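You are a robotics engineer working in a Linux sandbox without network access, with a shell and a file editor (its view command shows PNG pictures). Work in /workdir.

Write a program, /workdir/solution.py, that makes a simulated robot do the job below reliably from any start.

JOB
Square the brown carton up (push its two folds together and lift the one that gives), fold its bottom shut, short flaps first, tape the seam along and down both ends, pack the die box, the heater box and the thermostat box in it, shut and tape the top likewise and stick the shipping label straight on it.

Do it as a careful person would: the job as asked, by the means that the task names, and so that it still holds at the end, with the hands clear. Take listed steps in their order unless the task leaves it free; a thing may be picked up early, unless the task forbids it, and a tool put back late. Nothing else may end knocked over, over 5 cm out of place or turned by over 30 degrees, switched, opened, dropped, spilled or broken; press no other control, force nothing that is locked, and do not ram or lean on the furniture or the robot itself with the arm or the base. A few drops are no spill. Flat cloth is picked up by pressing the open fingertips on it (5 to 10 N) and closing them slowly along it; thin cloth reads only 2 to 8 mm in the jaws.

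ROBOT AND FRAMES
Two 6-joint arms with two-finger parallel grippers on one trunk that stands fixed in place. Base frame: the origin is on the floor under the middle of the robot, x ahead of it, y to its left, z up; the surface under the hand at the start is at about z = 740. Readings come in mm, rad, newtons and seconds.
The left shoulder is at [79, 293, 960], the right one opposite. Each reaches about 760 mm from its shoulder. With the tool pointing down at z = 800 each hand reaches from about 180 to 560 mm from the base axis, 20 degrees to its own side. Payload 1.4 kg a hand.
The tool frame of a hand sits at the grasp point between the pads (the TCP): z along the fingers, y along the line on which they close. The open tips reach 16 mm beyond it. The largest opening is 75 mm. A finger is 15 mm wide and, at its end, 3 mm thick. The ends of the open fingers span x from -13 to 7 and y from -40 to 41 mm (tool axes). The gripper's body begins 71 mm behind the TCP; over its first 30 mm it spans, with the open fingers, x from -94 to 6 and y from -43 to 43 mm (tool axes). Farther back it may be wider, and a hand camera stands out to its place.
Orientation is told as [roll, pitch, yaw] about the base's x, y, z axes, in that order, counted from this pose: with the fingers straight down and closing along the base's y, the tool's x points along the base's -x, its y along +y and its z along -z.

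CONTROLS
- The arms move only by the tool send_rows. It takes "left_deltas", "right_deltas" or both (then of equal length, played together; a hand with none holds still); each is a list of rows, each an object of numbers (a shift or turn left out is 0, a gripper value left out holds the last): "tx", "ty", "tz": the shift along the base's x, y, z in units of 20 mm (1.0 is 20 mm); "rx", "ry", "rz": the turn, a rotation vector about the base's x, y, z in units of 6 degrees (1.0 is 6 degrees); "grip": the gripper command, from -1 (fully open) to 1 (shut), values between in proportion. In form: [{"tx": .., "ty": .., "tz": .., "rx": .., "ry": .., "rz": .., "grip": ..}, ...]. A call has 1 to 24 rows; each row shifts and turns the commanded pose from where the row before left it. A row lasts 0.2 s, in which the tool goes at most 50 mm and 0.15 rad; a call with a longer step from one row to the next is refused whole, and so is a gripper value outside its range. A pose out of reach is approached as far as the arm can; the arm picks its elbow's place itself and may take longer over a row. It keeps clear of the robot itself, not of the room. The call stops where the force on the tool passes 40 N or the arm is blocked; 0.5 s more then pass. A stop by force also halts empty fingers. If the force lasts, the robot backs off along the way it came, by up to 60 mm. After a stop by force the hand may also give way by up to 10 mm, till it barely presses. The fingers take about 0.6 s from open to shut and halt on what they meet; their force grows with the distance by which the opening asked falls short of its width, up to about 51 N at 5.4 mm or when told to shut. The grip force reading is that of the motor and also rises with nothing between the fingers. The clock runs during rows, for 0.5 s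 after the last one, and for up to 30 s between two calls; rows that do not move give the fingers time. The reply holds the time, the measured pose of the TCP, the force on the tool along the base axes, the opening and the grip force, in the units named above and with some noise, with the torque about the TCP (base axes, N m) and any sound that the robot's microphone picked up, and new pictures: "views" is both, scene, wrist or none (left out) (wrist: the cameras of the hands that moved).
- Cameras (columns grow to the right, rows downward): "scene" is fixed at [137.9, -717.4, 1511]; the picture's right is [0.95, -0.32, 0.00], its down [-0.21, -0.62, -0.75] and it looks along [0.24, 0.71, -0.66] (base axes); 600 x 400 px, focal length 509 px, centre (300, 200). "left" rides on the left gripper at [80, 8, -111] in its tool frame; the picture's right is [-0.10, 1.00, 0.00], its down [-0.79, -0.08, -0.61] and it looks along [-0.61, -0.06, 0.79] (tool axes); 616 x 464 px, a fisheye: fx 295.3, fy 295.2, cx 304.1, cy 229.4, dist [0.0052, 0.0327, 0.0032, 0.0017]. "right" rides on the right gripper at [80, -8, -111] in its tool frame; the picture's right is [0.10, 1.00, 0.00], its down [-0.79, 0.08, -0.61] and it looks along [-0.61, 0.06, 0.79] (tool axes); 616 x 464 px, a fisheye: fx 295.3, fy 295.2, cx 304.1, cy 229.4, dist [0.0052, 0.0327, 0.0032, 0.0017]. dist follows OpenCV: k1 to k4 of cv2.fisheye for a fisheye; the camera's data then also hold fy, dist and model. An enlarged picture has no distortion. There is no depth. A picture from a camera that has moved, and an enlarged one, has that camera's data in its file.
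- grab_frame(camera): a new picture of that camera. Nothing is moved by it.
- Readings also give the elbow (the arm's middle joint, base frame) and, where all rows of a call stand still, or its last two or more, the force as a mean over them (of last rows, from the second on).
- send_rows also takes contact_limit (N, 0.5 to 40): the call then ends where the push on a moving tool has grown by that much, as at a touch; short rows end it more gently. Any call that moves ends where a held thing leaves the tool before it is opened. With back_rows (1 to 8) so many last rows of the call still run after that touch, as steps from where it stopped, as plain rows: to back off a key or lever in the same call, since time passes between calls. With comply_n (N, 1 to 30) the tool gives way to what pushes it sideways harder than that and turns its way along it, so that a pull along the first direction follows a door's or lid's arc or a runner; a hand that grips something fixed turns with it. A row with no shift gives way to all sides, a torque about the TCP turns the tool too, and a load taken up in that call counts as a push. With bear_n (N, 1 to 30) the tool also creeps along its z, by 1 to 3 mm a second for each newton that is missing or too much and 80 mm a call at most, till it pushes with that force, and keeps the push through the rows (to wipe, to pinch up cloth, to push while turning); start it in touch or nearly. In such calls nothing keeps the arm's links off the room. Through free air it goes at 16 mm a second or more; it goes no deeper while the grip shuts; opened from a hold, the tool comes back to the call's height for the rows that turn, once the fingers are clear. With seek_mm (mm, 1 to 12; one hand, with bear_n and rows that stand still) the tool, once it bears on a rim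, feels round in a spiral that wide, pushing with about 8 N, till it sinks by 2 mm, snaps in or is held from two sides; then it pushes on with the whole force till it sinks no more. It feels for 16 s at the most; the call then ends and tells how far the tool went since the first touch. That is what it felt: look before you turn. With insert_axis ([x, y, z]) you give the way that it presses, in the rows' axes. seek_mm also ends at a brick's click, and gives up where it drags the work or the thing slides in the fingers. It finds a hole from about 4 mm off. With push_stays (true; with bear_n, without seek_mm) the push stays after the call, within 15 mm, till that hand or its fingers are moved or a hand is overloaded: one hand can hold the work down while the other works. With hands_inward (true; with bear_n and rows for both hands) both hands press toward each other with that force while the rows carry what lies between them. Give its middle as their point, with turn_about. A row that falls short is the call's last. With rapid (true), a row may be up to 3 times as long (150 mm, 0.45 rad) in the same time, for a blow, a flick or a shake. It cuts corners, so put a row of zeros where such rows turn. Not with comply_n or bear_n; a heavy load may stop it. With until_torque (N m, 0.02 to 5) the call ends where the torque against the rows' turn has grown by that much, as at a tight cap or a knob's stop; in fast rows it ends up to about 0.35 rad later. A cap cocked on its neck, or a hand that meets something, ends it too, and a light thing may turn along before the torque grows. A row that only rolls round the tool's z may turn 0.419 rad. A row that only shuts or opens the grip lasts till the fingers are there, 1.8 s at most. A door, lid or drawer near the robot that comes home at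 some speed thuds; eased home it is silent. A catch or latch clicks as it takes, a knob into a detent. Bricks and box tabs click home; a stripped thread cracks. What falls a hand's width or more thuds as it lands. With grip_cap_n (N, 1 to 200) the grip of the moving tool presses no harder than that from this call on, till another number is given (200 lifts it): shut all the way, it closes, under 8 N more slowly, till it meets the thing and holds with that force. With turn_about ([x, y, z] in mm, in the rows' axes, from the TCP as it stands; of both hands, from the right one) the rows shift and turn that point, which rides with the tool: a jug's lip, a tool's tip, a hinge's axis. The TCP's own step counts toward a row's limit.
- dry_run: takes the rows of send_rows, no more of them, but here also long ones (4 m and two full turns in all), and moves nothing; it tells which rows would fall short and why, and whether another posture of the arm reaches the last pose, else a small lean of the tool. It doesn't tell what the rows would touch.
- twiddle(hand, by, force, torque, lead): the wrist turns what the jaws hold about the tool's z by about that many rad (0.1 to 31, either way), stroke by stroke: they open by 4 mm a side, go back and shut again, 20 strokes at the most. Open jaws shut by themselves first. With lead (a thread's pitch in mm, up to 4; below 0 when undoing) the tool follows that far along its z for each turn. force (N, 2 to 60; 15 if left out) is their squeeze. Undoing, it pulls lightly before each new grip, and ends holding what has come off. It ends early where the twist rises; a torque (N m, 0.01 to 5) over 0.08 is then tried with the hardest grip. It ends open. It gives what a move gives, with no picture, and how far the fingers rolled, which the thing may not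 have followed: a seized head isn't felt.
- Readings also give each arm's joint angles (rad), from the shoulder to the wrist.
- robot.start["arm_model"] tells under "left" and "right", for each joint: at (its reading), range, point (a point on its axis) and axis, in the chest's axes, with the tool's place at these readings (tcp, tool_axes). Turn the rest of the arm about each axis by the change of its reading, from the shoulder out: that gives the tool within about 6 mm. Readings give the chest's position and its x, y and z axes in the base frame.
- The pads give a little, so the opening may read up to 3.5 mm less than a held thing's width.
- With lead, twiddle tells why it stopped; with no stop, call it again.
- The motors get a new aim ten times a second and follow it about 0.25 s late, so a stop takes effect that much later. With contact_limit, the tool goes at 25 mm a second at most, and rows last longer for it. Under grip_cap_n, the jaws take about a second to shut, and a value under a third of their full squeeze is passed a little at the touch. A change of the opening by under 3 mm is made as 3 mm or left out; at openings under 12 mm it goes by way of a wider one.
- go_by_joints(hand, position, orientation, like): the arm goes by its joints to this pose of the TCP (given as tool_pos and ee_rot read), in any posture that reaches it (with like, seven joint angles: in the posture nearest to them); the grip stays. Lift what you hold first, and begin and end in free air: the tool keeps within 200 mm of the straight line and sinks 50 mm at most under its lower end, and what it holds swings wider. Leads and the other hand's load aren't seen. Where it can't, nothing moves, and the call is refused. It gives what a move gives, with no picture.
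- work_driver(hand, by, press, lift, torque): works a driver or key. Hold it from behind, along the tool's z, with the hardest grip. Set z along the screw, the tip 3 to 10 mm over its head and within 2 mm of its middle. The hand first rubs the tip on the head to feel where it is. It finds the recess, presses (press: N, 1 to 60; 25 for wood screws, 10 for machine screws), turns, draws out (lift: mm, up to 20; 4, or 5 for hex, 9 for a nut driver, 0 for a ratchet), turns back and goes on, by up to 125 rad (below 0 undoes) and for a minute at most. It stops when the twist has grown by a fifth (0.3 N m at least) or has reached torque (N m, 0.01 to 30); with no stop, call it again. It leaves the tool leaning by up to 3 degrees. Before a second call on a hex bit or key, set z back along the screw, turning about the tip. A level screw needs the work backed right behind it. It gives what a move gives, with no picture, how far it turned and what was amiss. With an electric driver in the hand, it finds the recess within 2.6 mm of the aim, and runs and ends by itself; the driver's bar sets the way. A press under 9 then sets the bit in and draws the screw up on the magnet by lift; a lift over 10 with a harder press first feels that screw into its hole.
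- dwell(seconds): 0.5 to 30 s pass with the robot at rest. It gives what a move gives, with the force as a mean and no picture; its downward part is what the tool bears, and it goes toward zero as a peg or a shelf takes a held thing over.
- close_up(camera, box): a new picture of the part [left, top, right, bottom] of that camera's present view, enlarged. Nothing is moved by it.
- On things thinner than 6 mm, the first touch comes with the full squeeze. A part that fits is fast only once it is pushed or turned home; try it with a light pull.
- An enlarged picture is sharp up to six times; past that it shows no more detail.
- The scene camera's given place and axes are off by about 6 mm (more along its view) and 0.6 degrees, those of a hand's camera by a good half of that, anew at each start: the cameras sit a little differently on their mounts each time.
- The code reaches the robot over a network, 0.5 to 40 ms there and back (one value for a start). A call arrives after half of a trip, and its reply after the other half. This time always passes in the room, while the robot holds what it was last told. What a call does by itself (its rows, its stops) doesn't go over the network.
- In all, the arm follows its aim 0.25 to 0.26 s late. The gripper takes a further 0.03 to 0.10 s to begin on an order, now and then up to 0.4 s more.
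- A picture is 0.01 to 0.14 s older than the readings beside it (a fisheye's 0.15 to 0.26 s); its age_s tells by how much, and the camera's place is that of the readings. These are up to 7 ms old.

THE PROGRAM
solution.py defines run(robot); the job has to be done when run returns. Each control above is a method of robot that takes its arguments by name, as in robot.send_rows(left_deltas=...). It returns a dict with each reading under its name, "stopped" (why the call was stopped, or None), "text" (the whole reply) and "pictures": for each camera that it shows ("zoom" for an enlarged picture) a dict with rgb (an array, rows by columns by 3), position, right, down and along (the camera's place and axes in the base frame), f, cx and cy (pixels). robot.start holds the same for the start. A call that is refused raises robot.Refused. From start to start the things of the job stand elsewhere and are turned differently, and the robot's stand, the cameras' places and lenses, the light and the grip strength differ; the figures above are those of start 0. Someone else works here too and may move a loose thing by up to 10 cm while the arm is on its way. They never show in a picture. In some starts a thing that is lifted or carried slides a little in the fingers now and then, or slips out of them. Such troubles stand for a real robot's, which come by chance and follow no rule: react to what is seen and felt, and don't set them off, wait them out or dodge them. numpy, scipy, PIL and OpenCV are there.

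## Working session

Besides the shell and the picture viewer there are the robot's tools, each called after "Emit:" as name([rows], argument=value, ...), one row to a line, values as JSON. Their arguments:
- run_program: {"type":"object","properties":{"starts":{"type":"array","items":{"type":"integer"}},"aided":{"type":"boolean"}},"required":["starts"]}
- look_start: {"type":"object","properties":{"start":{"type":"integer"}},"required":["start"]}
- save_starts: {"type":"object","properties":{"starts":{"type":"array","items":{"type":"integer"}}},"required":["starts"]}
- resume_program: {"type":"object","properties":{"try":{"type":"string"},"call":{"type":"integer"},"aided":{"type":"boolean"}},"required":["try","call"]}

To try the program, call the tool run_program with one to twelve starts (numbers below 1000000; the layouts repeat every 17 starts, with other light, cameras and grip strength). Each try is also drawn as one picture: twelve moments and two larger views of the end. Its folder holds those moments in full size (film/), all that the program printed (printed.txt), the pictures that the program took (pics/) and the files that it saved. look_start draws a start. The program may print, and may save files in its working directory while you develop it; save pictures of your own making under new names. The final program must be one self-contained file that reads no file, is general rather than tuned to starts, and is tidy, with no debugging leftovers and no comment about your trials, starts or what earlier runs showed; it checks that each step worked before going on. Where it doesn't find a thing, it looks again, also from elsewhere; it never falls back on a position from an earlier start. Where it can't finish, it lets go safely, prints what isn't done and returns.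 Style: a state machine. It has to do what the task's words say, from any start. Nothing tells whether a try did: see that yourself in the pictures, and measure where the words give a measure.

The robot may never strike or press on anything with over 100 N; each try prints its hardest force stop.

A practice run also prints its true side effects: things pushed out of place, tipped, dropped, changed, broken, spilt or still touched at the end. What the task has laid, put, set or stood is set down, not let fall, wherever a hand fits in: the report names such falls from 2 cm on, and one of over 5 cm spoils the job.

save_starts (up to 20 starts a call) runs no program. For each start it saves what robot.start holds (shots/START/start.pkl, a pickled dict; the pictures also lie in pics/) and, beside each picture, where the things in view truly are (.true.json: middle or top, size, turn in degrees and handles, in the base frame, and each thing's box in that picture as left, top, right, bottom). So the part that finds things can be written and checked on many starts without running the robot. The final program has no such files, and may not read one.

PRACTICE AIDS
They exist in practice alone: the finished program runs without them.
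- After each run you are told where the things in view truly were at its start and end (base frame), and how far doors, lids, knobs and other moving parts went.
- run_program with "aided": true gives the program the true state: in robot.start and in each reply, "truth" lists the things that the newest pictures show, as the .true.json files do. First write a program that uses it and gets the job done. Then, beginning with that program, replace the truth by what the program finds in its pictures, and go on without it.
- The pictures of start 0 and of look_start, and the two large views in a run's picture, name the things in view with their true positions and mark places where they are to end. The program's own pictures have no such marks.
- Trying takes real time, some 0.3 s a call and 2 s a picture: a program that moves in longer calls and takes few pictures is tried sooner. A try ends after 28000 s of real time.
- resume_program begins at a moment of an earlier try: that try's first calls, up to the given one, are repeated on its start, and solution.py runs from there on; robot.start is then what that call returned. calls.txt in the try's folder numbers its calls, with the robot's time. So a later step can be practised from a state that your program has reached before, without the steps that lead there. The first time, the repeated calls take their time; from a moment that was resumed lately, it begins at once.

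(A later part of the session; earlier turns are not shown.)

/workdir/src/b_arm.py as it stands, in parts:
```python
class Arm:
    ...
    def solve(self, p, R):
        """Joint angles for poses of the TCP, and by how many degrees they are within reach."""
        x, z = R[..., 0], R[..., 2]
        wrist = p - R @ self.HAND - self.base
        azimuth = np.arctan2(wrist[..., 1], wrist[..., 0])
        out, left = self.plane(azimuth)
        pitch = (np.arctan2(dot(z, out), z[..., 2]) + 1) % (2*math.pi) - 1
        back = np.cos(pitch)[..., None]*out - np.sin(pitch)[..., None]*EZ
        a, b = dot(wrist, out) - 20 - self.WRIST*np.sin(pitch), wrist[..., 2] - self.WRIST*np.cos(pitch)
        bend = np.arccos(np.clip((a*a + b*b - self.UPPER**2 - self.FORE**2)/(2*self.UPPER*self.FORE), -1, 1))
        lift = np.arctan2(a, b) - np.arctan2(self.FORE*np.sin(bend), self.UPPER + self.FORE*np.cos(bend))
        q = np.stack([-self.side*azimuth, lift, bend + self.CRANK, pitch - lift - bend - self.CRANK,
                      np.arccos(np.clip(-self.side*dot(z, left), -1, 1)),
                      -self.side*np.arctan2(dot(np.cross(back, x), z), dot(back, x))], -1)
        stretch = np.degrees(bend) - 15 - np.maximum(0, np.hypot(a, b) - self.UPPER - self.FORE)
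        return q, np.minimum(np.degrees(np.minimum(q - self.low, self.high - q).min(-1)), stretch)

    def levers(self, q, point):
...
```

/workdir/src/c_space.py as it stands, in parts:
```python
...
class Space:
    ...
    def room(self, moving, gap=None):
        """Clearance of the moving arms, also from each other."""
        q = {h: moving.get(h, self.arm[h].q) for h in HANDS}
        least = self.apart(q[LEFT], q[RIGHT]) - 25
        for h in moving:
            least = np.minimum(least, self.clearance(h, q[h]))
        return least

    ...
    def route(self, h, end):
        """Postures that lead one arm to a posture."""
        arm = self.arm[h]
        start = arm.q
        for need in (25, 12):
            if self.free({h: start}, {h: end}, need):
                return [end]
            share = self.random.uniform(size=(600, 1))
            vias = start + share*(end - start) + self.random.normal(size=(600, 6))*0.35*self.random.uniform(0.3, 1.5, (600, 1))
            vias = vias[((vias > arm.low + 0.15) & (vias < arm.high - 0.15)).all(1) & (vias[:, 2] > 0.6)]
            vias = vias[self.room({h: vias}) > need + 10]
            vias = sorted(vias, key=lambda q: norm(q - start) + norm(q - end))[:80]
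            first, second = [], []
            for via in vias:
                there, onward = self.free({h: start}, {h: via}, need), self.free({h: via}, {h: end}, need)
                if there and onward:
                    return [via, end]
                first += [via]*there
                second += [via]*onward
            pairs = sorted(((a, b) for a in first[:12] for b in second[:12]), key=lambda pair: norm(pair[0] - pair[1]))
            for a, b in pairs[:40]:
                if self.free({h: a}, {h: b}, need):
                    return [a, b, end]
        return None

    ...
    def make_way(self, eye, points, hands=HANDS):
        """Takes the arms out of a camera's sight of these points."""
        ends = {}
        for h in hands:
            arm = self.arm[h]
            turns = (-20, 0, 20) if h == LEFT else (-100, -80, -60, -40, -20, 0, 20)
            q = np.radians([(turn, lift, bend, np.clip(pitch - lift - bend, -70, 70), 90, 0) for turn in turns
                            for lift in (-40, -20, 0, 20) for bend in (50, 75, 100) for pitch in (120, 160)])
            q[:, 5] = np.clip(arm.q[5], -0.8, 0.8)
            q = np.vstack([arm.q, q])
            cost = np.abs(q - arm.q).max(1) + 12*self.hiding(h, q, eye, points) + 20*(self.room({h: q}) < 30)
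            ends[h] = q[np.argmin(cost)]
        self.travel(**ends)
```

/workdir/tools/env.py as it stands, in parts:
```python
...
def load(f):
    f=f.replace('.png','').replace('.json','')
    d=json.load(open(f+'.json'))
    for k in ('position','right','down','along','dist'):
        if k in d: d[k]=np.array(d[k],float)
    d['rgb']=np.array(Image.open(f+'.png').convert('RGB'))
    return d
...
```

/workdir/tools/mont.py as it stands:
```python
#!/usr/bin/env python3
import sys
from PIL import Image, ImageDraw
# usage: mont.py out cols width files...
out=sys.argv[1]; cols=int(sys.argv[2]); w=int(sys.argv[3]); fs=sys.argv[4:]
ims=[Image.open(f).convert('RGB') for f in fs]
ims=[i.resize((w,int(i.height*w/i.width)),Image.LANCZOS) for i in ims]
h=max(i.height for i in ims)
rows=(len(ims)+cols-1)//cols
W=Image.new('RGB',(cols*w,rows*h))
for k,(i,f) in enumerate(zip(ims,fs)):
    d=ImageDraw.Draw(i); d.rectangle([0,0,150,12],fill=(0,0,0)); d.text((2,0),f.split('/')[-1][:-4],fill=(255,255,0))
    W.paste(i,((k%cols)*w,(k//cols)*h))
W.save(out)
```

Emit:
run_program(starts=[0,2,4,9,11,12,14,15], aided=true)

```text
start 0: the program ran to its end; ended at 74 s after 77 calls; force stops 0; side effects: none; picture: runs/059_start0/film.png
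truly, at the start (base frame, mm): brown carton middle [304.0, -127.0, 742.0], turned -30.0 degrees; die box middle [359.0, 264.0, 760.0], turned -163.0 degrees; brown carton inside top [281.0, -166.0, 813.0], turned -30.0 degrees; heater box middle [245.0, 66.0, 758.0], turned -157.0 degrees; thermostat box middle [384.0, 99.0, 759.0], turned -127.0 degrees; shipping label middle [517.0, 127.0, 815.0], turned -104.0 degrees; brown carton back wall middle [425.0, -198.0, 751.0], turned to 178.0 degrees (shut 90.0, open 0.0); brown carton back bottom flap middle [381.0, -272.0, 751.0], turned to 0.0 degrees (shut 90.0, open 0.0); brown carton front bottom flap middle [260.0, -202.0, 742.0], turned to 0.0 degrees (shut 90.0, open 0.0); brown carton left wall middle [278.0, -112.0, 748.0], turned to 2.0 degrees (shut 90.0, open 0.0); brown carton left bottom flap middle [236.0, -183.0, 748.0], turned to 0.0 degrees (shut 90.0, open 0.0); brown carton back top flap middle [468.0, -124.0, 751.0], turned to 0.0 degrees (shut 90.0, open 0.0); brown carton front top flap middle [348.0, -53.0, 742.0], turned to 0.0 degrees (shut 90.0, open 0.0); brown carton left top flap middle [320.0, -41.0, 748.0], turned to 0.0 degrees (shut 90.0, open 0.0); label feeder middle [542.0, 121.0, 777.0], turned -104.0 degrees; red tape gun middle [414.0, -441.0, 769.0], turned 30.0 degrees
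truly, at the end (base frame, mm): die box middle [359.0, 264.0, 760.0], turned -163.0 degrees; brown carton inside top [281.0, -166.0, 813.0], turned -30.0 degrees; heater box middle [245.0, 66.0, 758.0], turned -157.0 degrees; thermostat box middle [384.0, 99.0, 759.0], turned -127.0 degrees; shipping label middle [517.0, 127.0, 815.0], turned -104.0 degrees; label feeder middle [542.0, 121.0, 777.0], turned -104.0 degrees; brown carton left top flap middle [320.0, -41.0, 748.0], turned to 0.0 degrees (shut 90.0, open 0.0); brown carton front top flap middle [348.0, -53.0, 742.0], turned to 0.0 degrees (shut 90.0, open 0.0); brown carton left wall middle [278.0, -112.0, 748.0], turned to 2.0 degrees (shut 90.0, open 0.0); brown carton back top flap middle [468.0, -124.0, 751.0], turned to 0.0 degrees (shut 90.0, open 0.0); brown carton back wall middle [425.0, -198.0, 751.0], turned to 178.0 degrees (shut 90.0, open 0.0); brown carton back bottom flap middle [381.0, -272.0, 751.0], turned to 0.0 degrees (shut 90.0, open 0.0); brown carton right top flap middle [492.0, -142.0, 744.0], turned to -0.0 degrees (shut 90.0, open 0.0); brown carton front bottom flap middle [260.0, -202.0, 742.0], turned to 0.0 degrees (shut 90.0, open 0.0); brown carton left bottom flap middle [236.0, -183.0, 748.0], turned to 0.0 degrees (shut 90.0, open 0.0); leaflet middle [699.0, -225.0, 873.0], turned -90.0 degrees
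truly, parts that move: brown carton back wall turns from 90 (shut) to 0 (open) degrees: 178 at the start, 178 to 178 on the way, 178 at the end; brown carton back bottom flap turns from 90 (shut) to 0 (open) degrees: 0 at the start, 0 to 0 on the way, 0 at the end; brown carton front bottom flap turns from 90 (shut) to 0 (open) degrees: 0 at the start, 0 to 0 on the way, 0 at the end; brown carton left wall turns from 90 (shut) to 0 (open) degrees: 2 at the start, 2 to 2 on the way, 2 at the end; brown carton left bottom flap turns from 90 (shut) to 0 (open) degrees: 0 at the start, 0 to 0 on the way, 0 at the end; brown carton back top flap turns from 90 (shut) to 0 (open) degrees: 0 at the start, 0 to 0 on the way, 0 at the end; brown carton front top flap turns from 90 (shut) to 0 (open) degrees: 0 at the start, 0 to 0 on the way, 0 at the end; brown carton left top flap turns from 90 (shut) to 0 (open) degrees: 0 at the start, 0 to 0 on the way, 0 at the end
[(array([21., 20., 86., 73., 91., 20.]), np.float64(0.0)), (array([20.,  0., 75., 70., 90., 17.]), np.float64(0.0))]

start 2: the program ran to its end; ended at 72 s after 77 calls; force stops 0; side effects: none; picture: runs/059_start2/film.png
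truly, at the start (base frame, mm): brown carton middle [430.0, -14.0, 742.0], turned -98.0 degrees; die box middle [592.0, 103.0, 760.0], turned -47.0 degrees; brown carton inside top [386.0, -8.0, 813.0], turned -98.0 degrees; heater box middle [343.0, 170.0, 758.0], turned -16.0 degrees; thermostat box middle [296.0, 374.0, 759.0], turned -28.0 degrees; shipping label middle [463.0, 330.0, 815.0], turned -116.0 degrees; red tape gun middle [392.0, -423.0, 769.0], turned 6.0 degrees; label feeder middle [486.0, 319.0, 777.0], turned -116.0 degrees; brown carton left bottom flap middle [353.0, 26.0, 748.0], turned to 0.0 degrees (shut 90.0, open 0.0); brown carton left wall middle [434.0, 16.0, 748.0], turned to 2.0 degrees (shut 90.0, open 0.0); brown carton front bottom flap middle [345.0, -3.0, 742.0], turned to 0.0 degrees (shut 90.0, open 0.0); brown carton right bottom flap middle [326.0, -172.0, 744.0], turned to -0.0 degrees (shut 90.0, open 0.0); brown carton right wall middle [408.0, -183.0, 744.0], turned to 2.0 degrees (shut 90.0, open 0.0); brown carton back bottom flap middle [327.0, -142.0, 751.0], turned to 0.0 degrees (shut 90.0, open 0.0); brown carton left top flap middle [516.0, 5.0, 748.0], turned to 0.0 degrees (shut 90.0, open 0.0); brown carton back wall middle [412.0, -153.0, 751.0], turned to 178.0 degrees (shut 90.0, open 0.0)
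truly, at the end (base frame, mm): brown carton middle [430.0, -14.0, 742.0], turned -98.0 degrees; die box middle [592.0, 103.0, 760.0], turned -47.0 degrees; brown carton inside top [386.0, -8.0, 813.0], turned -98.0 degrees; heater box middle [343.0, 170.0, 758.0], turned -16.0 degrees; thermostat box middle [296.0, 374.0, 759.0], turned -28.0 degrees; shipping label middle [463.0, 330.0, 815.0], turned -116.0 degrees; label feeder middle [486.0, 319.0, 777.0], turned -116.0 degrees; red tape gun middle [392.0, -423.0, 769.0], turned 6.0 degrees; brown carton left bottom flap middle [353.0, 26.0, 748.0], turned to 0.0 degrees (shut 90.0, open 0.0); brown carton right top flap middle [490.0, -194.0, 744.0], turned to -0.0 degrees (shut 90.0, open 0.0); brown carton left wall middle [434.0, 16.0, 748.0], turned to 2.0 degrees (shut 90.0, open 0.0); brown carton front bottom flap middle [345.0, -3.0, 742.0], turned to 0.0 degrees (shut 90.0, open 0.0); brown carton back top flap middle [498.0, -164.0, 751.0], turned to 0.0 degrees (shut 90.0, open 0.0); brown carton right wall middle [408.0, -183.0, 744.0], turned to 2.0 degrees (shut 90.0, open 0.0); brown carton back wall middle [412.0, -153.0, 751.0], turned to 178.0 degrees (shut 90.0, open 0.0); leaflet middle [718.0, -209.0, 873.0], turned -97.0 degrees
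truly, parts that move: brown carton left bottom flap turns from 90 (shut) to 0 (open) degrees: 0 at the start, 0 to 0 on the way, 0 at the end; brown carton left wall turns from 90 (shut) to 0 (open) degrees: 2 at the start, 2 to 2 on the way, 2 at the end; brown carton front bottom flap turns from 90 (shut) to 0 (open) degrees: 0 at the start, 0 to 0 on the way, 0 at the end; brown carton right bottom flap turns from 90 (shut) to 0 (open) degrees: -0 at the start, -0 to -0 on the way, -0 at the end; brown carton right wall turns from 90 (shut) to 0 (open) degrees: 2 at the start, 2 to 2 on the way, 2 at the end; brown carton back bottom flap turns from 90 (shut) to 0 (open) degrees: 0 at the start, 0 to 0 on the way, 0 at the end; brown carton left top flap turns from 90 (shut) to 0 (open) degrees: 0 at the start, 0 to 0 on the way, 0 at the end; brown carton back wall turns from 90 (shut) to 0 (open) degrees: 178 at the start, 178 to 178 on the way, 178 at the end
[(array([15., 12., 97., 70., 90., 15.]), np.float64(0.0)), (array([  0.,  20.,  75.,  65.,  90., -20.]), np.float64(0.16666666666666666))]

start 4: the program crashed; ended at 52 s after 50 calls; force stops 0; side effects: none; picture: runs/059_start4/film.png
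truly, at the start (base frame, mm): brown carton middle [420.0, -60.0, 742.0], turned -78.0 degrees; die box middle [342.0, 129.0, 760.0], turned -169.0 degrees; brown carton inside top [377.0, -69.0, 813.0], turned -78.0 degrees; heater box middle [417.0, 368.0, 758.0], turned -17.0 degrees; thermostat box middle [333.0, 237.0, 759.0], turned 17.0 degrees; shipping label middle [516.0, 141.0, 815.0], turned -75.0 degrees; brown carton left bottom flap middle [334.0, -48.0, 748.0], turned to 0.0 degrees (shut 90.0, open 0.0); brown carton front bottom flap middle [336.0, -78.0, 742.0], turned to 0.0 degrees (shut 90.0, open 0.0); label feeder middle [541.0, 148.0, 777.0], turned -75.0 degrees; brown carton left wall middle [414.0, -31.0, 748.0], turned to 2.0 degrees (shut 90.0, open 0.0); brown carton back bottom flap middle [364.0, -215.0, 751.0], turned to 0.0 degrees (shut 90.0, open 0.0); brown carton left top flap middle [495.0, -14.0, 748.0], turned to 0.0 degrees (shut 90.0, open 0.0); brown carton back wall middle [449.0, -197.0, 751.0], turned to 178.0 degrees (shut 90.0, open 0.0); brown carton front top flap middle [505.0, -43.0, 742.0], turned to 0.0 degrees (shut 90.0, open 0.0); brown carton back top flap middle [533.0, -180.0, 751.0], turned to 0.0 degrees (shut 90.0, open 0.0); red tape gun middle [432.0, -400.0, 769.0], turned 32.0 degrees
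truly, at the end (base frame, mm): brown carton middle [420.0, -60.0, 742.0], turned -78.0 degrees; die box middle [342.0, 129.0, 760.0], turned -169.0 degrees; brown carton inside top [377.0, -69.0, 813.0], turned -78.0 degrees; heater box middle [417.0, 368.0, 758.0], turned -17.0 degrees; thermostat box middle [333.0, 237.0, 759.0], turned 17.0 degrees; shipping label middle [516.0, 141.0, 815.0], turned -75.0 degrees; label feeder middle [541.0, 148.0, 777.0], turned -75.0 degrees; brown carton left wall middle [414.0, -31.0, 748.0], turned to 2.0 degrees (shut 90.0, open 0.0); brown carton left top flap middle [495.0, -14.0, 748.0], turned to 0.0 degrees (shut 90.0, open 0.0); brown carton left bottom flap middle [334.0, -48.0, 748.0], turned to 0.0 degrees (shut 90.0, open 0.0); brown carton front top flap middle [505.0, -43.0, 742.0], turned to 0.0 degrees (shut 90.0, open 0.0); brown carton front bottom flap middle [336.0, -78.0, 742.0], turned to 0.0 degrees (shut 90.0, open 0.0)
truly, parts that move: brown carton left bottom flap turns from 90 (shut) to 0 (open) degrees: 0 at the start, 0 to 0 on the way, 0 at the end; brown carton front bottom flap turns from 90 (shut) to 0 (open) degrees: 0 at the start, 0 to 0 on the way, 0 at the end; brown carton left wall turns from 90 (shut) to 0 (open) degrees: 2 at the start, 2 to 2 on the way, 2 at the end; brown carton back bottom flap turns from 90 (shut) to 0 (open) degrees: 0 at the start, 0 to 0 on the way, 0 at the end; brown carton left top flap turns from 90 (shut) to 0 (open) degrees: 0 at the start, 0 to 0 on the way, 0 at the end; brown carton back wall turns from 90 (shut) to 0 (open) degrees: 178 at the start, 178 to 178 on the way, 178 at the end; brown carton front top flap turns from 90 (shut) to 0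 (open) degrees: 0 at the start, 0 to 0 on the way, 0 at the end; brown carton back top flap turns from 90 (shut) to 0 (open) degrees: 0 at the start, 0 to 0 on the way, 0 at the end
r as the arm can: row 2 (row 2: joint 1, 4 at its end (1 is at the shoulder); short by 16.0 mm and 0.105 rad)']
right 3 the right hand was stopped: out of reach
[45] TEXT ['right hand out of reach, approached as far as the arm can: row 1 (row 1: joint 1, 4 at its end (1 is at the shoulder); short by 19.0 mm and 0.122 rad)']
right 4 the right hand was stopped: out of reach
[46] TEXT ['right hand out of reach, approached as far as the arm can: row 1 (row 1: joint 1, 4 at its end (1 is at the shoulder); short by 19.0 mm and 0.122 rad)']
right 5 the right hand was stopped: out of reach
[47] TEXT ['right hand out of reach, approached as far as the arm can: row 1 (row 1: joint 1, 4 at its end (1 is at the shoulder); short by 20.0 mm and 0.122 rad)']
right 6 the right hand was stopped: out of reach
[48] TEXT ['right hand out of reach, approached as far as the arm can: row 1 (row 1: joint 1, 4 at its end (1 is at the shoulder); short by 19.0 mm and 0.122 rad)']
right 7 the right hand was stopped: out of reach
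[49] TEXT ['right hand out of reach, approached as far as the arm can: row 1 (row 1: joint 1, 4 at its end (1 is at the shoulder); short by 20.0 mm and 0.122 rad)']
right 8 the right hand was stopped: out of reach
[50] TEXT ['right hand out of reach, approached as far as the arm can: row 1 (row 1: joint 1, 4 at its end (1 is at the shoulder); short by 20.0 mm and 0.122 rad)']
Traceback (most recent call last):
  File "solution.py", line 534, in run
    sp.travel(**{h:park[h]})
    ~~~~~~~~~^^^^^^^^^^^^^^^
  File "solution.py", line 430, in travel
    return self.rig.move(**{h: Goal(q=q, gap=gaps.get(h)) for h, q in ends.items()})
           ~~~~~~~~~~~~~^^^^^^^^^^^^^^^^^^^^^^^^^^^^^^^^^^^^^^^^^^^^^^^^^^^^^^^^^^^^
  File "solution.py", line 493, in move
    Rig.move(s, **kw)
    ~~~~~~~~^^^^^^^^^
  File "solution.py", line 300, in move
    self.send({h: r + [{'tx': 0.0}]*hold for h, r in rows.items()}, **({'grip_cap_n': cap} if cap else {}))
    ~~~~~~~~~^^^^^^^^^^^^^^^^^^^^^^^^^^^^^^^^^^^^^^^^^^^^^^^^^^^^^^^^^^^^^^^^^^^^^^^^^^^^^^^^^^^^^^^^^^^^^^
  File "solution.py", line 334, in send
    raise Trouble(f"the {' and '.join(rows)} hand was stopped: {reply['stopped'] or 'out of reach'}")
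<run_path>.Trouble: the right hand was stopped: out of reach

start 9: the program ran to its end; ended at 76 s after 77 calls; force stops 0; side effects: none; picture: runs/059_start9/film.png
truly, at the start (base frame, mm): brown carton middle [420.0, -150.0, 742.0], turned -98.0 degrees; die box middle [254.0, 74.0, 760.0], turned -20.0 degrees; brown carton inside top [376.0, -144.0, 813.0], turned -98.0 degrees; heater box middle [304.0, 228.0, 758.0], turned -44.0 degrees; thermostat box middle [379.0, 88.0, 759.0], turned 90.0 degrees; shipping label middle [468.0, 97.0, 815.0], turned -101.0 degrees; brown carton back bottom flap middle [315.0, -277.0, 751.0], turned to 0.0 degrees (shut 90.0, open 0.0); brown carton front bottom flap middle [335.0, -138.0, 742.0], turned to 0.0 degrees (shut 90.0, open 0.0); brown carton back wall middle [400.0, -289.0, 751.0], turned to 178.0 degrees (shut 90.0, open 0.0); brown carton left bottom flap middle [343.0, -109.0, 748.0], turned to 0.0 degrees (shut 90.0, open 0.0); brown carton left wall middle [424.0, -120.0, 748.0], turned to 2.0 degrees (shut 90.0, open 0.0); label feeder middle [494.0, 92.0, 777.0], turned -101.0 degrees; brown carton back top flap middle [486.0, -301.0, 751.0], turned to 0.0 degrees (shut 90.0, open 0.0); brown carton front top flap middle [506.0, -162.0, 742.0], turned to 0.0 degrees (shut 90.0, open 0.0); brown carton left top flap middle [506.0, -132.0, 748.0], turned to 0.0 degrees (shut 90.0, open 0.0); leaflet middle [692.0, -260.0, 873.0], turned -84.0 degrees
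truly, at the end (base frame, mm): brown carton middle [420.0, -150.0, 742.0], turned -98.0 degrees; die box middle [254.0, 74.0, 760.0], turned -20.0 degrees; brown carton inside top [376.0, -144.0, 813.0], turned -98.0 degrees; heater box middle [304.0, 228.0, 758.0], turned -44.0 degrees; thermostat box middle [379.0, 88.0, 759.0], turned 90.0 degrees; shipping label middle [468.0, 97.0, 815.0], turned -101.0 degrees
truly, parts that move: brown carton back bottom flap turns from 90 (shut) to 0 (open) degrees: 0 at the start, 0 to 0 on the way, 0 at the end; brown carton front bottom flap turns from 90 (shut) to 0 (open) degrees: 0 at the start, 0 to 0 on the way, 0 at the end; brown carton back wall turns from 90 (shut) to 0 (open) degrees: 178 at the start, 178 to 178 on the way, 178 at the end; brown carton left bottom flap turns from 90 (shut) to 0 (open) degrees: 0 at the start, 0 to 0 on the way, 0 at the end; brown carton left wall turns from 90 (shut) to 0 (open) degrees: 2 at the start, 2 to 2 on the way, 2 at the end; brown carton back top flap turns from 90 (shut) to 0 (open) degrees: 0 at the start, 0 to 0 on the way, 0 at the end; brown carton front top flap turns from 90 (shut) to 0 (open) degrees: 0 at the start, 0 to 0 on the way, 0 at the end; brown carton left top flap turns from 90 (shut) to 0 (open) degrees: 0 at the start, 0 to 0 on the way, 0 at the end
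[(array([ 0.,  0., 75., 45., 90., 30.]), np.float64(0.0)), (array([-20., -20.,  75.,  65.,  90.,  16.]), np.float64(0.0))]

start 11: the program ran to its end; ended at 77 s after 77 calls; force stops 0; side effects: none; picture: runs/059_start11/film.png
truly, at the start (base frame, mm): die box middle [212.0, 156.0, 760.0], turned -121.0 degrees; brown carton inside top [430.0, -81.0, 813.0], turned 179.0 degrees; heater box middle [341.0, 222.0, 758.0], turned -165.0 degrees; thermostat box middle [443.0, 64.0, 759.0], turned -47.0 degrees; shipping label middle [460.0, 195.0, 815.0], turned -90.0 degrees; brown carton back wall middle [289.0, -122.0, 751.0], turned to 178.0 degrees (shut 90.0, open 0.0); brown carton back bottom flap middle [291.0, -36.0, 751.0], turned to 0.0 degrees (shut 90.0, open 0.0); label feeder middle [486.0, 195.0, 777.0], turned -90.0 degrees; brown carton back top flap middle [287.0, -208.0, 751.0], turned to 0.0 degrees (shut 90.0, open 0.0); brown carton left wall middle [459.0, -126.0, 748.0], turned to 2.0 degrees (shut 90.0, open 0.0); brown carton front bottom flap middle [431.0, -39.0, 742.0], turned to 0.0 degrees (shut 90.0, open 0.0); brown carton front top flap middle [427.0, -212.0, 742.0], turned to 0.0 degrees (shut 90.0, open 0.0); brown carton left bottom flap middle [461.0, -44.0, 748.0], turned to 0.0 degrees (shut 90.0, open 0.0); brown carton left top flap middle [457.0, -209.0, 748.0], turned to 0.0 degrees (shut 90.0, open 0.0); red tape gun middle [364.0, -466.0, 769.0], turned 10.0 degrees; leaflet middle [729.0, -170.0, 873.0], turned -90.0 degrees
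truly, at the end (base frame, mm): brown carton middle [429.0, -125.0, 742.0], turned 179.0 degrees; die box middle [212.0, 156.0, 760.0], turned -121.0 degrees; brown carton inside top [430.0, -81.0, 813.0], turned 179.0 degrees; heater box middle [341.0, 222.0, 758.0], turned -165.0 degrees; thermostat box middle [443.0, 64.0, 759.0], turned -47.0 degrees; shipping label middle [460.0, 195.0, 815.0], turned -90.0 degrees; label feeder middle [486.0, 195.0, 777.0], turned -90.0 degrees; brown carton back bottom flap middle [291.0, -36.0, 751.0], turned to 0.0 degrees (shut 90.0, open 0.0); brown carton front bottom flap middle [431.0, -39.0, 742.0], turned to 0.0 degrees (shut 90.0, open 0.0); brown carton left bottom flap middle [461.0, -44.0, 748.0], turned to 0.0 degrees (shut 90.0, open 0.0)
truly, parts that move: brown carton back wall turns from 90 (shut) to 0 (open) degrees: 178 at the start, 178 to 178 on the way, 178 at the end; brown carton back bottom flap turns from 90 (shut) to 0 (open) degrees: 0 at the start, 0 to 0 on the way, 0 at the end; brown carton back top flap turns from 90 (shut) to 0 (open) degrees: 0 at the start, 0 to 0 on the way, 0 at the end; brown carton left wall turns from 90 (shut) to 0 (open) degrees: 2 at the start, 2 to 2 on the way, 2 at the end; brown carton front bottom flap turns from 90 (shut) to 0 (open) degrees: 0 at the start, 0 to 0 on the way, 0 at the end; brown carton front top flap turns from 90 (shut) to 0 (open) degrees: 0 at the start, 0 to 0 on the way, 0 at the end; brown carton left bottom flap turns from 90 (shut) to 0 (open) degrees: 0 at the start, 0 to 0 on the way, 0 at the end; brown carton left top flap turns from 90 (shut) to 0 (open) degrees: 0 at the start, 0 to 0 on the way, 0 at the end
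[(array([20.,  0., 75., 70., 90., 19.]), np.float64(0.0)), (array([  0., -20.,  75.,  65.,  90.,  32.]), np.float64(0.0))]

start 12: the program ran to its end; ended at 73 s after 77 calls; force stops 0; side effects: none; picture: runs/059_start12/film.png
truly, at the start (base frame, mm): brown carton middle [390.0, -30.0, 742.0], turned -90.0 degrees; die box middle [497.0, 123.0, 760.0], turned -1.0 degrees; brown carton inside top [345.0, -30.0, 813.0], turned -90.0 degrees; heater box middle [336.0, 335.0, 758.0], turned 151.0 degrees; thermostat box middle [305.0, 233.0, 759.0], turned 179.0 degrees; shipping label middle [510.0, 245.0, 815.0], turned -90.0 degrees; brown carton left bottom flap middle [308.0, 0.0, 748.0], turned to 0.0 degrees (shut 90.0, open 0.0); brown carton front bottom flap middle [304.0, -30.0, 742.0], turned to 0.0 degrees (shut 90.0, open 0.0); brown carton left wall middle [390.0, 0.0, 748.0], turned to 2.0 degrees (shut 90.0, open 0.0); brown carton back bottom flap middle [304.0, -170.0, 751.0], turned to 0.0 degrees (shut 90.0, open 0.0); label feeder middle [536.0, 245.0, 777.0], turned -90.0 degrees; brown carton right bottom flap middle [308.0, -200.0, 744.0], turned to -0.0 degrees (shut 90.0, open 0.0); brown carton back wall middle [390.0, -170.0, 751.0], turned to 178.0 degrees (shut 90.0, open 0.0); brown carton left top flap middle [472.0, 0.0, 748.0], turned to 0.0 degrees (shut 90.0, open 0.0); brown carton front top flap middle [476.0, -30.0, 742.0], turned to 0.0 degrees (shut 90.0, open 0.0); brown carton right wall middle [390.0, -200.0, 744.0], turned to 2.0 degrees (shut 90.0, open 0.0)
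truly, at the end (base frame, mm): brown carton middle [390.0, -30.0, 742.0], turned -90.0 degrees; die box middle [497.0, 123.0, 760.0], turned -1.0 degrees; brown carton inside top [345.0, -30.0, 813.0], turned -90.0 degrees; heater box middle [336.0, 335.0, 758.0], turned 151.0 degrees; thermostat box middle [305.0, 233.0, 759.0], turned 179.0 degrees; shipping label middle [510.0, 245.0, 815.0], turned -90.0 degrees; label feeder middle [536.0, 245.0, 777.0], turned -90.0 degrees; brown carton left bottom flap middle [308.0, 0.0, 748.0], turned to 0.0 degrees (shut 90.0, open 0.0); brown carton left wall middle [390.0, 0.0, 748.0], turned to 2.0 degrees (shut 90.0, open 0.0); brown carton front bottom flap middle [304.0, -30.0, 742.0], turned to 0.0 degrees (shut 90.0, open 0.0); brown carton left top flap middle [472.0, 0.0, 748.0], turned to 0.0 degrees (shut 90.0, open 0.0); brown carton front top flap middle [476.0, -30.0, 742.0], turned to 0.0 degrees (shut 90.0, open 0.0); brown carton back wall middle [390.0, -170.0, 751.0], turned to 178.0 degrees (shut 90.0, open 0.0); brown carton back bottom flap middle [304.0, -170.0, 751.0], turned to 0.0 degrees (shut 90.0, open 0.0); brown carton right wall middle [390.0, -200.0, 744.0], turned to 2.0 degrees (shut 90.0, open 0.0); brown carton back top flap middle [476.0, -170.0, 751.0], turned to 0.0 degrees (shut 90.0, open 0.0)
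truly, parts that move: brown carton left bottom flap turns from 90 (shut) to 0 (open) degrees: 0 at the start, 0 to 0 on the way, 0 at the end; brown carton front bottom flap turns from 90 (shut) to 0 (open) degrees: 0 at the start, 0 to 0 on the way, 0 at the end; brown carton left wall turns from 90 (shut) to 0 (open) degrees: 2 at the start, 2 to 2 on the way, 2 at the end; brown carton back bottom flap turns from 90 (shut) to 0 (open) degrees: 0 at the start, 0 to 0 on the way, 0 at the end; brown carton right bottom flap turns from 90 (shut) to 0 (open) degrees: -0 at the start, -0 to -0 on the way, -0 at the end; brown carton back wall turns from 90 (shut) to 0 (open) degrees: 178 at the start, 178 to 178 on the way, 178 at the end; brown carton left top flap turns from 90 (shut) to 0 (open) degrees: 0 at the start, 0 to 0 on the way, 0 at the end; brown carton front top flap turns from 90 (shut) to 0 (open) degrees: 0 at the start, 0 to 0 on the way, 0 at the end
[(array([ 14.,  10., 100.,  70.,  91.,  13.]), np.float64(0.0)), (array([20.,  0., 75., 70., 90., 46.]), np.float64(0.0))]

start 14: the program crashed; ended at 21 s after 15 calls; force stops 0; side effects: none; picture: runs/059_start14/film.png
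truly, at the start (base frame, mm): die box middle [263.0, 126.0, 760.0], turned -93.0 degrees; brown carton inside top [371.0, -52.0, 813.0], turned -128.0 degrees; heater box middle [386.0, 138.0, 758.0], turned 60.0 degrees; thermostat box middle [355.0, 311.0, 759.0], turned 38.0 degrees; shipping label middle [520.0, 193.0, 815.0], turned -103.0 degrees; brown carton front bottom flap middle [338.0, -26.0, 742.0], turned to 0.0 degrees (shut 90.0, open 0.0); brown carton left bottom flap middle [360.0, -5.0, 748.0], turned to 0.0 degrees (shut 90.0, open 0.0); brown carton back bottom flap middle [252.0, -136.0, 751.0], turned to 0.0 degrees (shut 90.0, open 0.0); brown carton left wall middle [425.0, -56.0, 748.0], turned to 2.0 degrees (shut 90.0, open 0.0); brown carton back wall middle [320.0, -190.0, 751.0], turned to 178.0 degrees (shut 90.0, open 0.0); brown carton front top flap middle [474.0, -133.0, 742.0], turned to 0.0 degrees (shut 90.0, open 0.0); brown carton left top flap middle [490.0, -107.0, 748.0], turned to 0.0 degrees (shut 90.0, open 0.0); brown carton back top flap middle [388.0, -243.0, 751.0], turned to 0.0 degrees (shut 90.0, open 0.0); label feeder middle [545.0, 187.0, 777.0], turned -103.0 degrees; leaflet middle [686.0, -141.0, 873.0], turned -91.0 degrees
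truly, at the end (base frame, mm): brown carton middle [406.0, -80.0, 742.0], turned -128.0 degrees; die box middle [263.0, 126.0, 760.0], turned -93.0 degrees; brown carton inside top [371.0, -52.0, 813.0], turned -128.0 degrees; heater box middle [386.0, 138.0, 758.0], turned 60.0 degrees; thermostat box middle [355.0, 311.0, 759.0], turned 38.0 degrees; shipping label middle [520.0, 193.0, 815.0], turned -103.0 degrees
truly, parts that move: brown carton front bottom flap turns from 90 (shut) to 0 (open) degrees: 0 at the start, 0 to 0 on the way, 0 at the end; brown carton left bottom flap turns from 90 (shut) to 0 (open) degrees: 0 at the start, 0 to 0 on the way, 0 at the end; brown carton back bottom flap turns from 90 (shut) to 0 (open) degrees: 0 at the start, 0 to 0 on the way, 0 at the end; brown carton left wall turns from 90 (shut) to 0 (open) degrees: 2 at the start, 2 to 2 on the way, 2 at the end; brown carton back wall turns from 90 (shut) to 0 (open) degrees: 178 at the start, 178 to 178 on the way, 178 at the end; brown carton front top flap turns from 90 (shut) to 0 (open) degrees: 0 at the start, 0 to 0 on the way, 0 at the end; brown carton left top flap turns from 90 (shut) to 0 (open) degrees: 0 at the start, 0 to 0 on the way, 0 at the end; brown carton back top flap turns from 90 (shut) to 0 (open) degrees: 0 at the start, 0 to 0 on the way, 0 at the end
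'hardest press of base, trunk or arm so far: 47 N']
left 5 the left hand was stopped: stopped in row 9 (left hand): the arm was blocked (forearm on something outside); the commanded pose is now the measured one
[13] STOPPED stopped in row 7 (left hand): the arm was blocked (forearm on something outside); the commanded pose is now the measured one
[13] TEXT ['the left forearm leant on something, up to 49 N', 'hardest press of base, trunk or arm so far: 48 N']
left 6 the left hand was stopped: stopped in row 7 (left hand): the arm was blocked (forearm on something outside); the commanded pose is now the measured one
[14] STOPPED stopped in row 8 (left hand): the arm was blocked (forearm on something outside); the commanded pose is now the measured one
[14] TEXT ['the left forearm leant on something, up to 48 N', 'hardest press of base, trunk or arm so far: 48 N']
left 7 the left hand was stopped: stopped in row 8 (left hand): the arm was blocked (forearm on something outside); the commanded pose is now the measured one
[15] STOPPED stopped in row 7 (left hand): the arm was blocked (forearm on something outside); the commanded pose is now the measured one
[15] TEXT ['the left forearm leant on something, up to 44 N', 'hardest press of base, trunk or arm so far: 48 N']
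Traceback (most recent call last):
  File "solution.py", line 534, in run
    sp.travel(**{h:park[h]})
    ~~~~~~~~~^^^^^^^^^^^^^^^
  File "solution.py", line 430, in travel
    return self.rig.move(**{h: Goal(q=q, gap=gaps.get(h)) for h, q in ends.items()})
           ~~~~~~~~~~~~~^^^^^^^^^^^^^^^^^^^^^^^^^^^^^^^^^^^^^^^^^^^^^^^^^^^^^^^^^^^^
  File "solution.py", line 493, in move
    Rig.move(s, **kw)
    ~~~~~~~~^^^^^^^^^
  File "solution.py", line 300, in move
    self.send({h: r + [{'tx': 0.0}]*hold for h, r in rows.items()}, **({'grip_cap_n': cap} if cap else {}))
    ~~~~~~~~~^^^^^^^^^^^^^^^^^^^^^^^^^^^^^^^^^^^^^^^^^^^^^^^^^^^^^^^^^^^^^^^^^^^^^^^^^^^^^^^^^^^^^^^^^^^^^^
  File "solution.py", line 334, in send
    raise Trouble(f"the {' and '.join(rows)} hand was stopped: {reply['stopped'] or 'out of reach'}")
<run_path>.Trouble: the left hand was stopped: stopped in row 7 (left hand): the arm was blocked (forearm on something outside); the commanded pose is now the measured one

start 15: the program ran to its end; ended at 74 s after 77 calls; force stops 0; side effects: none; picture: runs/059_start15/film.png
truly, at the start (base frame, mm): brown carton middle [337.0, -79.0, 742.0], turned -123.0 degrees; die box middle [240.0, 128.0, 760.0], turned -69.0 degrees; brown carton inside top [300.0, -55.0, 813.0], turned -123.0 degrees; heater box middle [310.0, 338.0, 758.0], turned 105.0 degrees; thermostat box middle [362.0, 154.0, 759.0], turned 119.0 degrees; shipping label middle [481.0, 168.0, 815.0], turned -89.0 degrees; brown carton left bottom flap middle [284.0, -9.0, 748.0], turned to 0.0 degrees (shut 90.0, open 0.0); brown carton front bottom flap middle [265.0, -32.0, 742.0], turned to 0.0 degrees (shut 90.0, open 0.0); brown carton left wall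 middle [353.0, -54.0, 748.0], turned to 2.0 degrees (shut 90.0, open 0.0); brown carton back bottom flap middle [188.0, -149.0, 751.0], turned to 0.0 degrees (shut 90.0, open 0.0); brown carton back wall middle [261.0, -196.0, 751.0], turned to 178.0 degrees (shut 90.0, open 0.0); brown carton left top flap middle [422.0, -99.0, 748.0], turned to 0.0 degrees (shut 90.0, open 0.0); brown carton front top flap middle [409.0, -126.0, 742.0], turned to 0.0 degrees (shut 90.0, open 0.0); brown carton right wall middle [244.0, -222.0, 744.0], turned to 2.0 degrees (shut 90.0, open 0.0); brown carton back top flap middle [333.0, -243.0, 751.0], turned to 0.0 degrees (shut 90.0, open 0.0); brown carton right top flap middle [313.0, -266.0, 744.0], turned to -0.0 degrees (shut 90.0, open 0.0)
truly, at the end (base frame, mm): brown carton middle [337.0, -79.0, 742.0], turned -123.0 degrees; die box middle [240.0, 128.0, 760.0], turned -69.0 degrees; brown carton inside top [300.0, -55.0, 813.0], turned -123.0 degrees; heater box middle [310.0, 338.0, 758.0], turned 105.0 degrees; thermostat box middle [362.0, 154.0, 759.0], turned 119.0 degrees; shipping label middle [481.0, 168.0, 815.0], turned -89.0 degrees; label feeder middle [507.0, 168.0, 777.0], turned -89.0 degrees; brown carton left bottom flap middle [284.0, -9.0, 748.0], turned to 0.0 degrees (shut 90.0, open 0.0); brown carton left top flap middle [422.0, -99.0, 748.0], turned to 0.0 degrees (shut 90.0, open 0.0); brown carton front top flap middle [409.0, -126.0, 742.0], turned to 0.0 degrees (shut 90.0, open 0.0); brown carton back top flap middle [333.0, -243.0, 751.0], turned to 0.0 degrees (shut 90.0, open 0.0); brown carton left wall middle [353.0, -54.0, 748.0], turned to 2.0 degrees (shut 90.0, open 0.0);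 brown carton front bottom flap middle [265.0, -32.0, 742.0], turned to 0.0 degrees (shut 90.0, open 0.0); brown carton back wall middle [261.0, -196.0, 751.0], turned to 178.0 degrees (shut 90.0, open 0.0); brown carton right top flap middle [313.0, -266.0, 744.0], turned to -0.0 degrees (shut 90.0, open 0.0); brown carton right wall middle [244.0, -222.0, 744.0], turned to 2.0 degrees (shut 90.0, open 0.0)
truly, parts that move: brown carton left bottom flap turns from 90 (shut) to 0 (open) degrees: 0 at the start, 0 to 0 on the way, 0 at the end; brown carton front bottom flap turns from 90 (shut) to 0 (open) degrees: 0 at the start, 0 to 0 on the way, 0 at the end; brown carton left wall turns from 90 (shut) to 0 (open) degrees: 2 at the start, 2 to 2 on the way, 2 at the end; brown carton back bottom flap turns from 90 (shut) to 0 (open) degrees: 0 at the start, 0 to 0 on the way, 0 at the end; brown carton back wall turns from 90 (shut) to 0 (open) degrees: 178 at the start, 178 to 178 on the way, 178 at the end; brown carton left top flap turns from 90 (shut) to 0 (open) degrees: 0 at the start, 0 to 0 on the way, 0 at the end; brown carton front top flap turns from 90 (shut) to 0 (open) degrees: 0 at the start, 0 to 0 on the way, 0 at the end; brown carton right wall turns from 90 (shut) to 0 (open) degrees: 2 at the start, 2 to 2 on the way, 2 at the end
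[(array([10.,  5., 92., 82., 91.,  9.]), np.float64(0.0)), (array([20.,  0., 75., 70., 90., 44.]), np.float64(0.0))]
```

```bash
cd /workdir; head -8 runs/059_start14/printed.txt | cut -c1-330; echo; head -6 runs/059_start4/printed.txt | cut -c1-330; ls runs/059_start14/film runs/059_start4/film | tr '\n' ' '; python3 tools/mont.py /tmp/m.png 3 600 runs/059_start14/film/0[246]* runs/059_start4/film/0[79]* runs/059_start4/film/11*
```

```text
[(array([ 20., -40.,  50.,  70.,  90.,  23.]), np.float64(0.0)), (array([ 0.,  0., 50., 70., 90., 35.]), np.float64(0.0))]
[7] STOPPED stopped in row 3 (left hand): the arm was blocked (forearm on something outside); the commanded pose is now the measured one
[7] TEXT ['the left forearm leant on something, up to 59 N', 'hardest press of base, trunk or arm so far: 35 N']
left 0 the left hand was stopped: stopped in row 3 (left hand): the arm was blocked (forearm on something outside); the commanded pose is now the measured one
[8] STOPPED stopped in row 9 (left hand): the arm was blocked (forearm on something outside); the commanded pose is now the measured one
[8] TEXT ['the left forearm leant on something, up to 47 N', 'hardest press of base, trunk or arm so far: 46 N']
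left 1 the left hand was stopped: stopped in row 9 (left hand): the arm was blocked (forearm on something outside); the commanded pose is now the measured one
[9] STOPPED stopped in row 7 (left hand): the arm was blocked (forearm on something outside); the commanded pose is now the measured one

[(array([  0.,   0., 100.,  60.,  90.,  16.]), np.float64(0.0)), (array([  0., -40.,  50.,  70.,  90.,  41.]), np.float64(0.0))]
[40] TEXT ["right hand out of reach, approached as far as the arm can: row 3 (row 3: the arm can't take that pose from this posture; short by 11.0 mm and 0.035 rad)"]
right 0 the right hand was stopped: out of reach
[42] TEXT ['right hand out of reach, approached as far as the arm can: row 14 (row 14: joint 6 at its end (1 is at the shoulder); short by 5.0 mm and 0.035 rad)']
right 1 the right hand was stopped: out of reach
[43] TEXT ['right hand out of reach, approached as far as the arm can: row 7 (row 7: joint 4, 6 at its end (1 is at the shoulder); short by 20.0 mm and 0.052 rad)']
runs/059_start14/film: 00_0s.png 01_0s.png 02_4s.png 03_4s.png 04_9s.png 05_9s.png 06_16s.png 07_16s.png 08_21s.png 09_21s.png 10_21s.png 11_21s.png  runs/059_start4/film: 00_0s.png 01_4s.png 02_10s.png 03_10s.png 04_15s.png 05_24s.png 06_31s.png 07_40s.png 08_46s.png 09_46s.png 10_52s.png 11_52s.png 
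```

View /tmp/m.png

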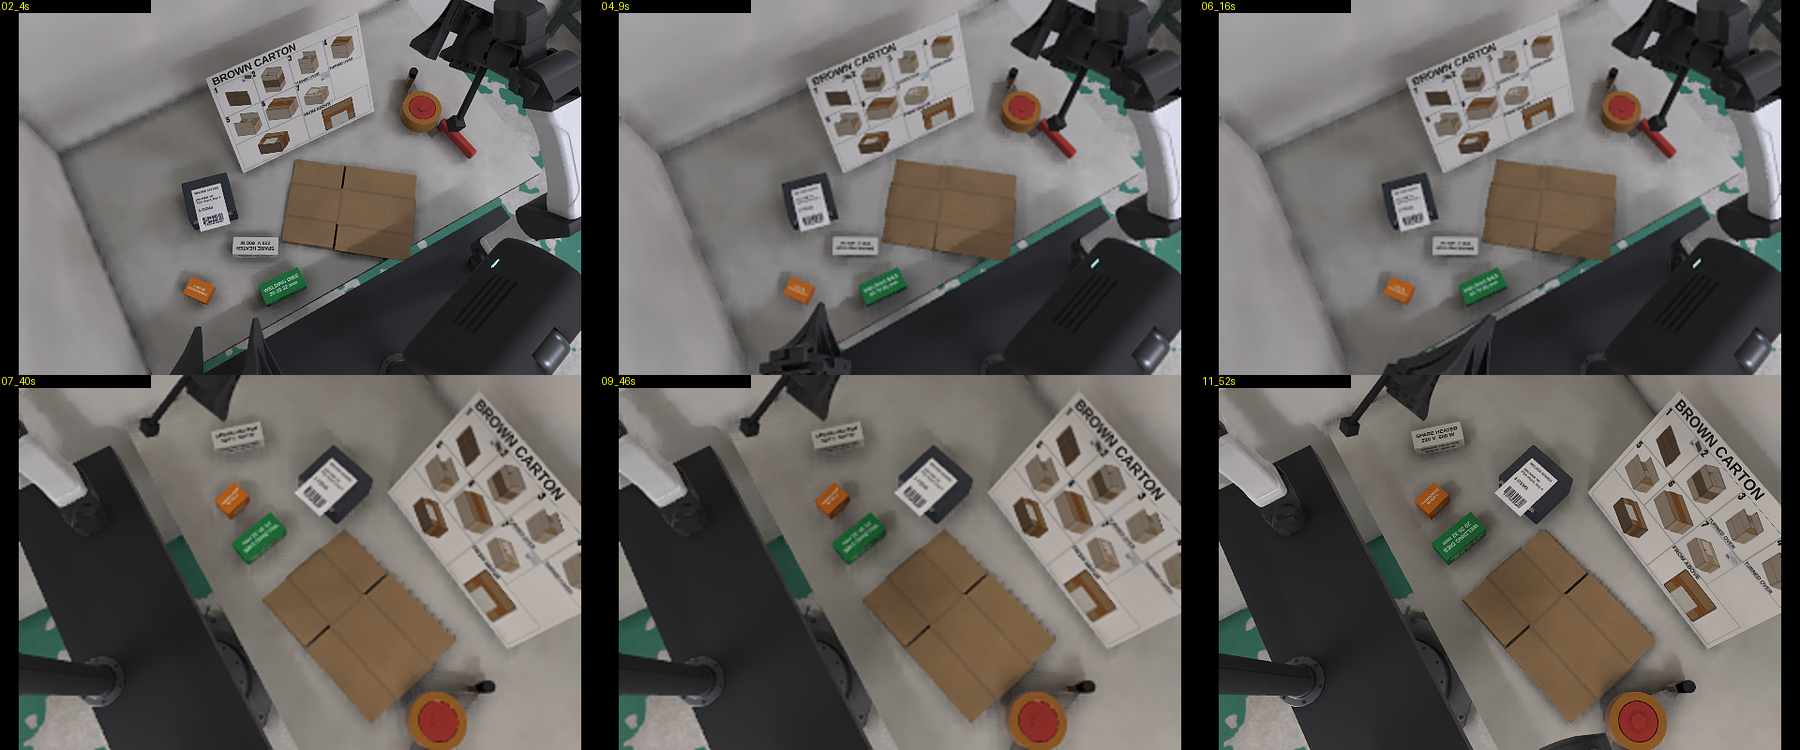

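```bash
cd /workdir; python3 - <<'E'
s=open('src/b_arm.py').read()
s=s.replace("""        stretch = np.degrees(bend) - 15 - np.maximum(0, np.hypot(a, b) - self.UPPER - self.FORE)
        return q, np.minimum(np.degrees(np.minimum(q - self.low, self.high - q).min(-1)), stretch)
""","""        return q, self.margin(q) - np.maximum(0, np.hypot(a, b) - self.UPPER - self.FORE)

    def margin(self, q):
        \"\"\"Degrees to the joints' ends, to the stretched elbow and to the wrist over the shoulder.\"\"\"
        lift, bend, pitch = q[..., 1], q[..., 2] - self.CRANK, q[..., 1:4].sum(-1)
        reach = 20 + self.UPPER*np.sin(lift) + self.FORE*np.sin(lift + bend) + self.WRIST*np.sin(pitch)
        ends = np.degrees(np.minimum(q - self.low, self.high - q).min(-1))
        return np.minimum(np.minimum(ends, np.degrees(bend) - 15), (reach - 90)/3)
""")
open('src/b_arm.py','w').write(s)
s=open('src/c_space.py').read()
s=s.replace("""vias = vias[((vias > arm.low + 0.15) & (vias < arm.high - 0.15)).all(1) & (vias[:, 2] > 0.6)]""","vias = vias[arm.margin(vias) > 10]")
s=s.replace("20*(self.room({h: q}) < 30)","20*((self.room({h: q}) < 30) | (arm.margin(q) < 8))")
s=s.replace("for lift in (-40, -20, 0, 20) for bend in (50, 75, 100)","for lift in (-40, -20, 0, 20) for bend in (60, 80, 100, 120)")
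open('src/c_space.py','w').write(s)
E
cat > /tmp/t.py <<'E'
import pickle,sys
from PIL import Image
L=pickle.load(open('/workdir/runs/059_start9/log.pkl','rb'))['log']
print([(e['tag'],e['cam'],e['pic']['rgb'].shape[:2],round(e['pic']['f'])) for e in L[:9]], {k:v for k,v in L[1]['pic'].items() if k!='rgb'})
ims=[Image.fromarray(e['pic']['rgb']).resize((400,280)) for e in L[:3]+L[5:22]]
W=Image.new('RGB',(2000,280*4))
for k,i in enumerate(ims): W.paste(i,((k%5)*400,(k//5)*280))
W.save('/tmp/m.png')
E
python3 /tmp/t.py
```

```text
[('park', 'scene', (400, 600), 550), ('carton', 'scene', (400, 600), 1465), ('boxes', 'scene', (400, 600), 1475), ('park', 'left', (464, 616), 295), ('park', 'right', (464, 616), 295), ('left0', 'left', (464, 616), 295), ('left0', 'scene', (400, 600), 4396), ('left1', 'left', (464, 616), 295), ('left1', 'scene', (400, 600), 4579)] {'position': array([ -29.8,  -47.7, 2150. ]), 'right': array([-0.0989, -0.9951,  0.    ]), 'down': array([-0.9435,  0.0938, -0.3179]), 'along': array([ 0.3163, -0.0314, -0.9481]), 'f': 1465.3, 'cx': 242.7, 'cy': 170.7, 'age_s': 0.083}
```

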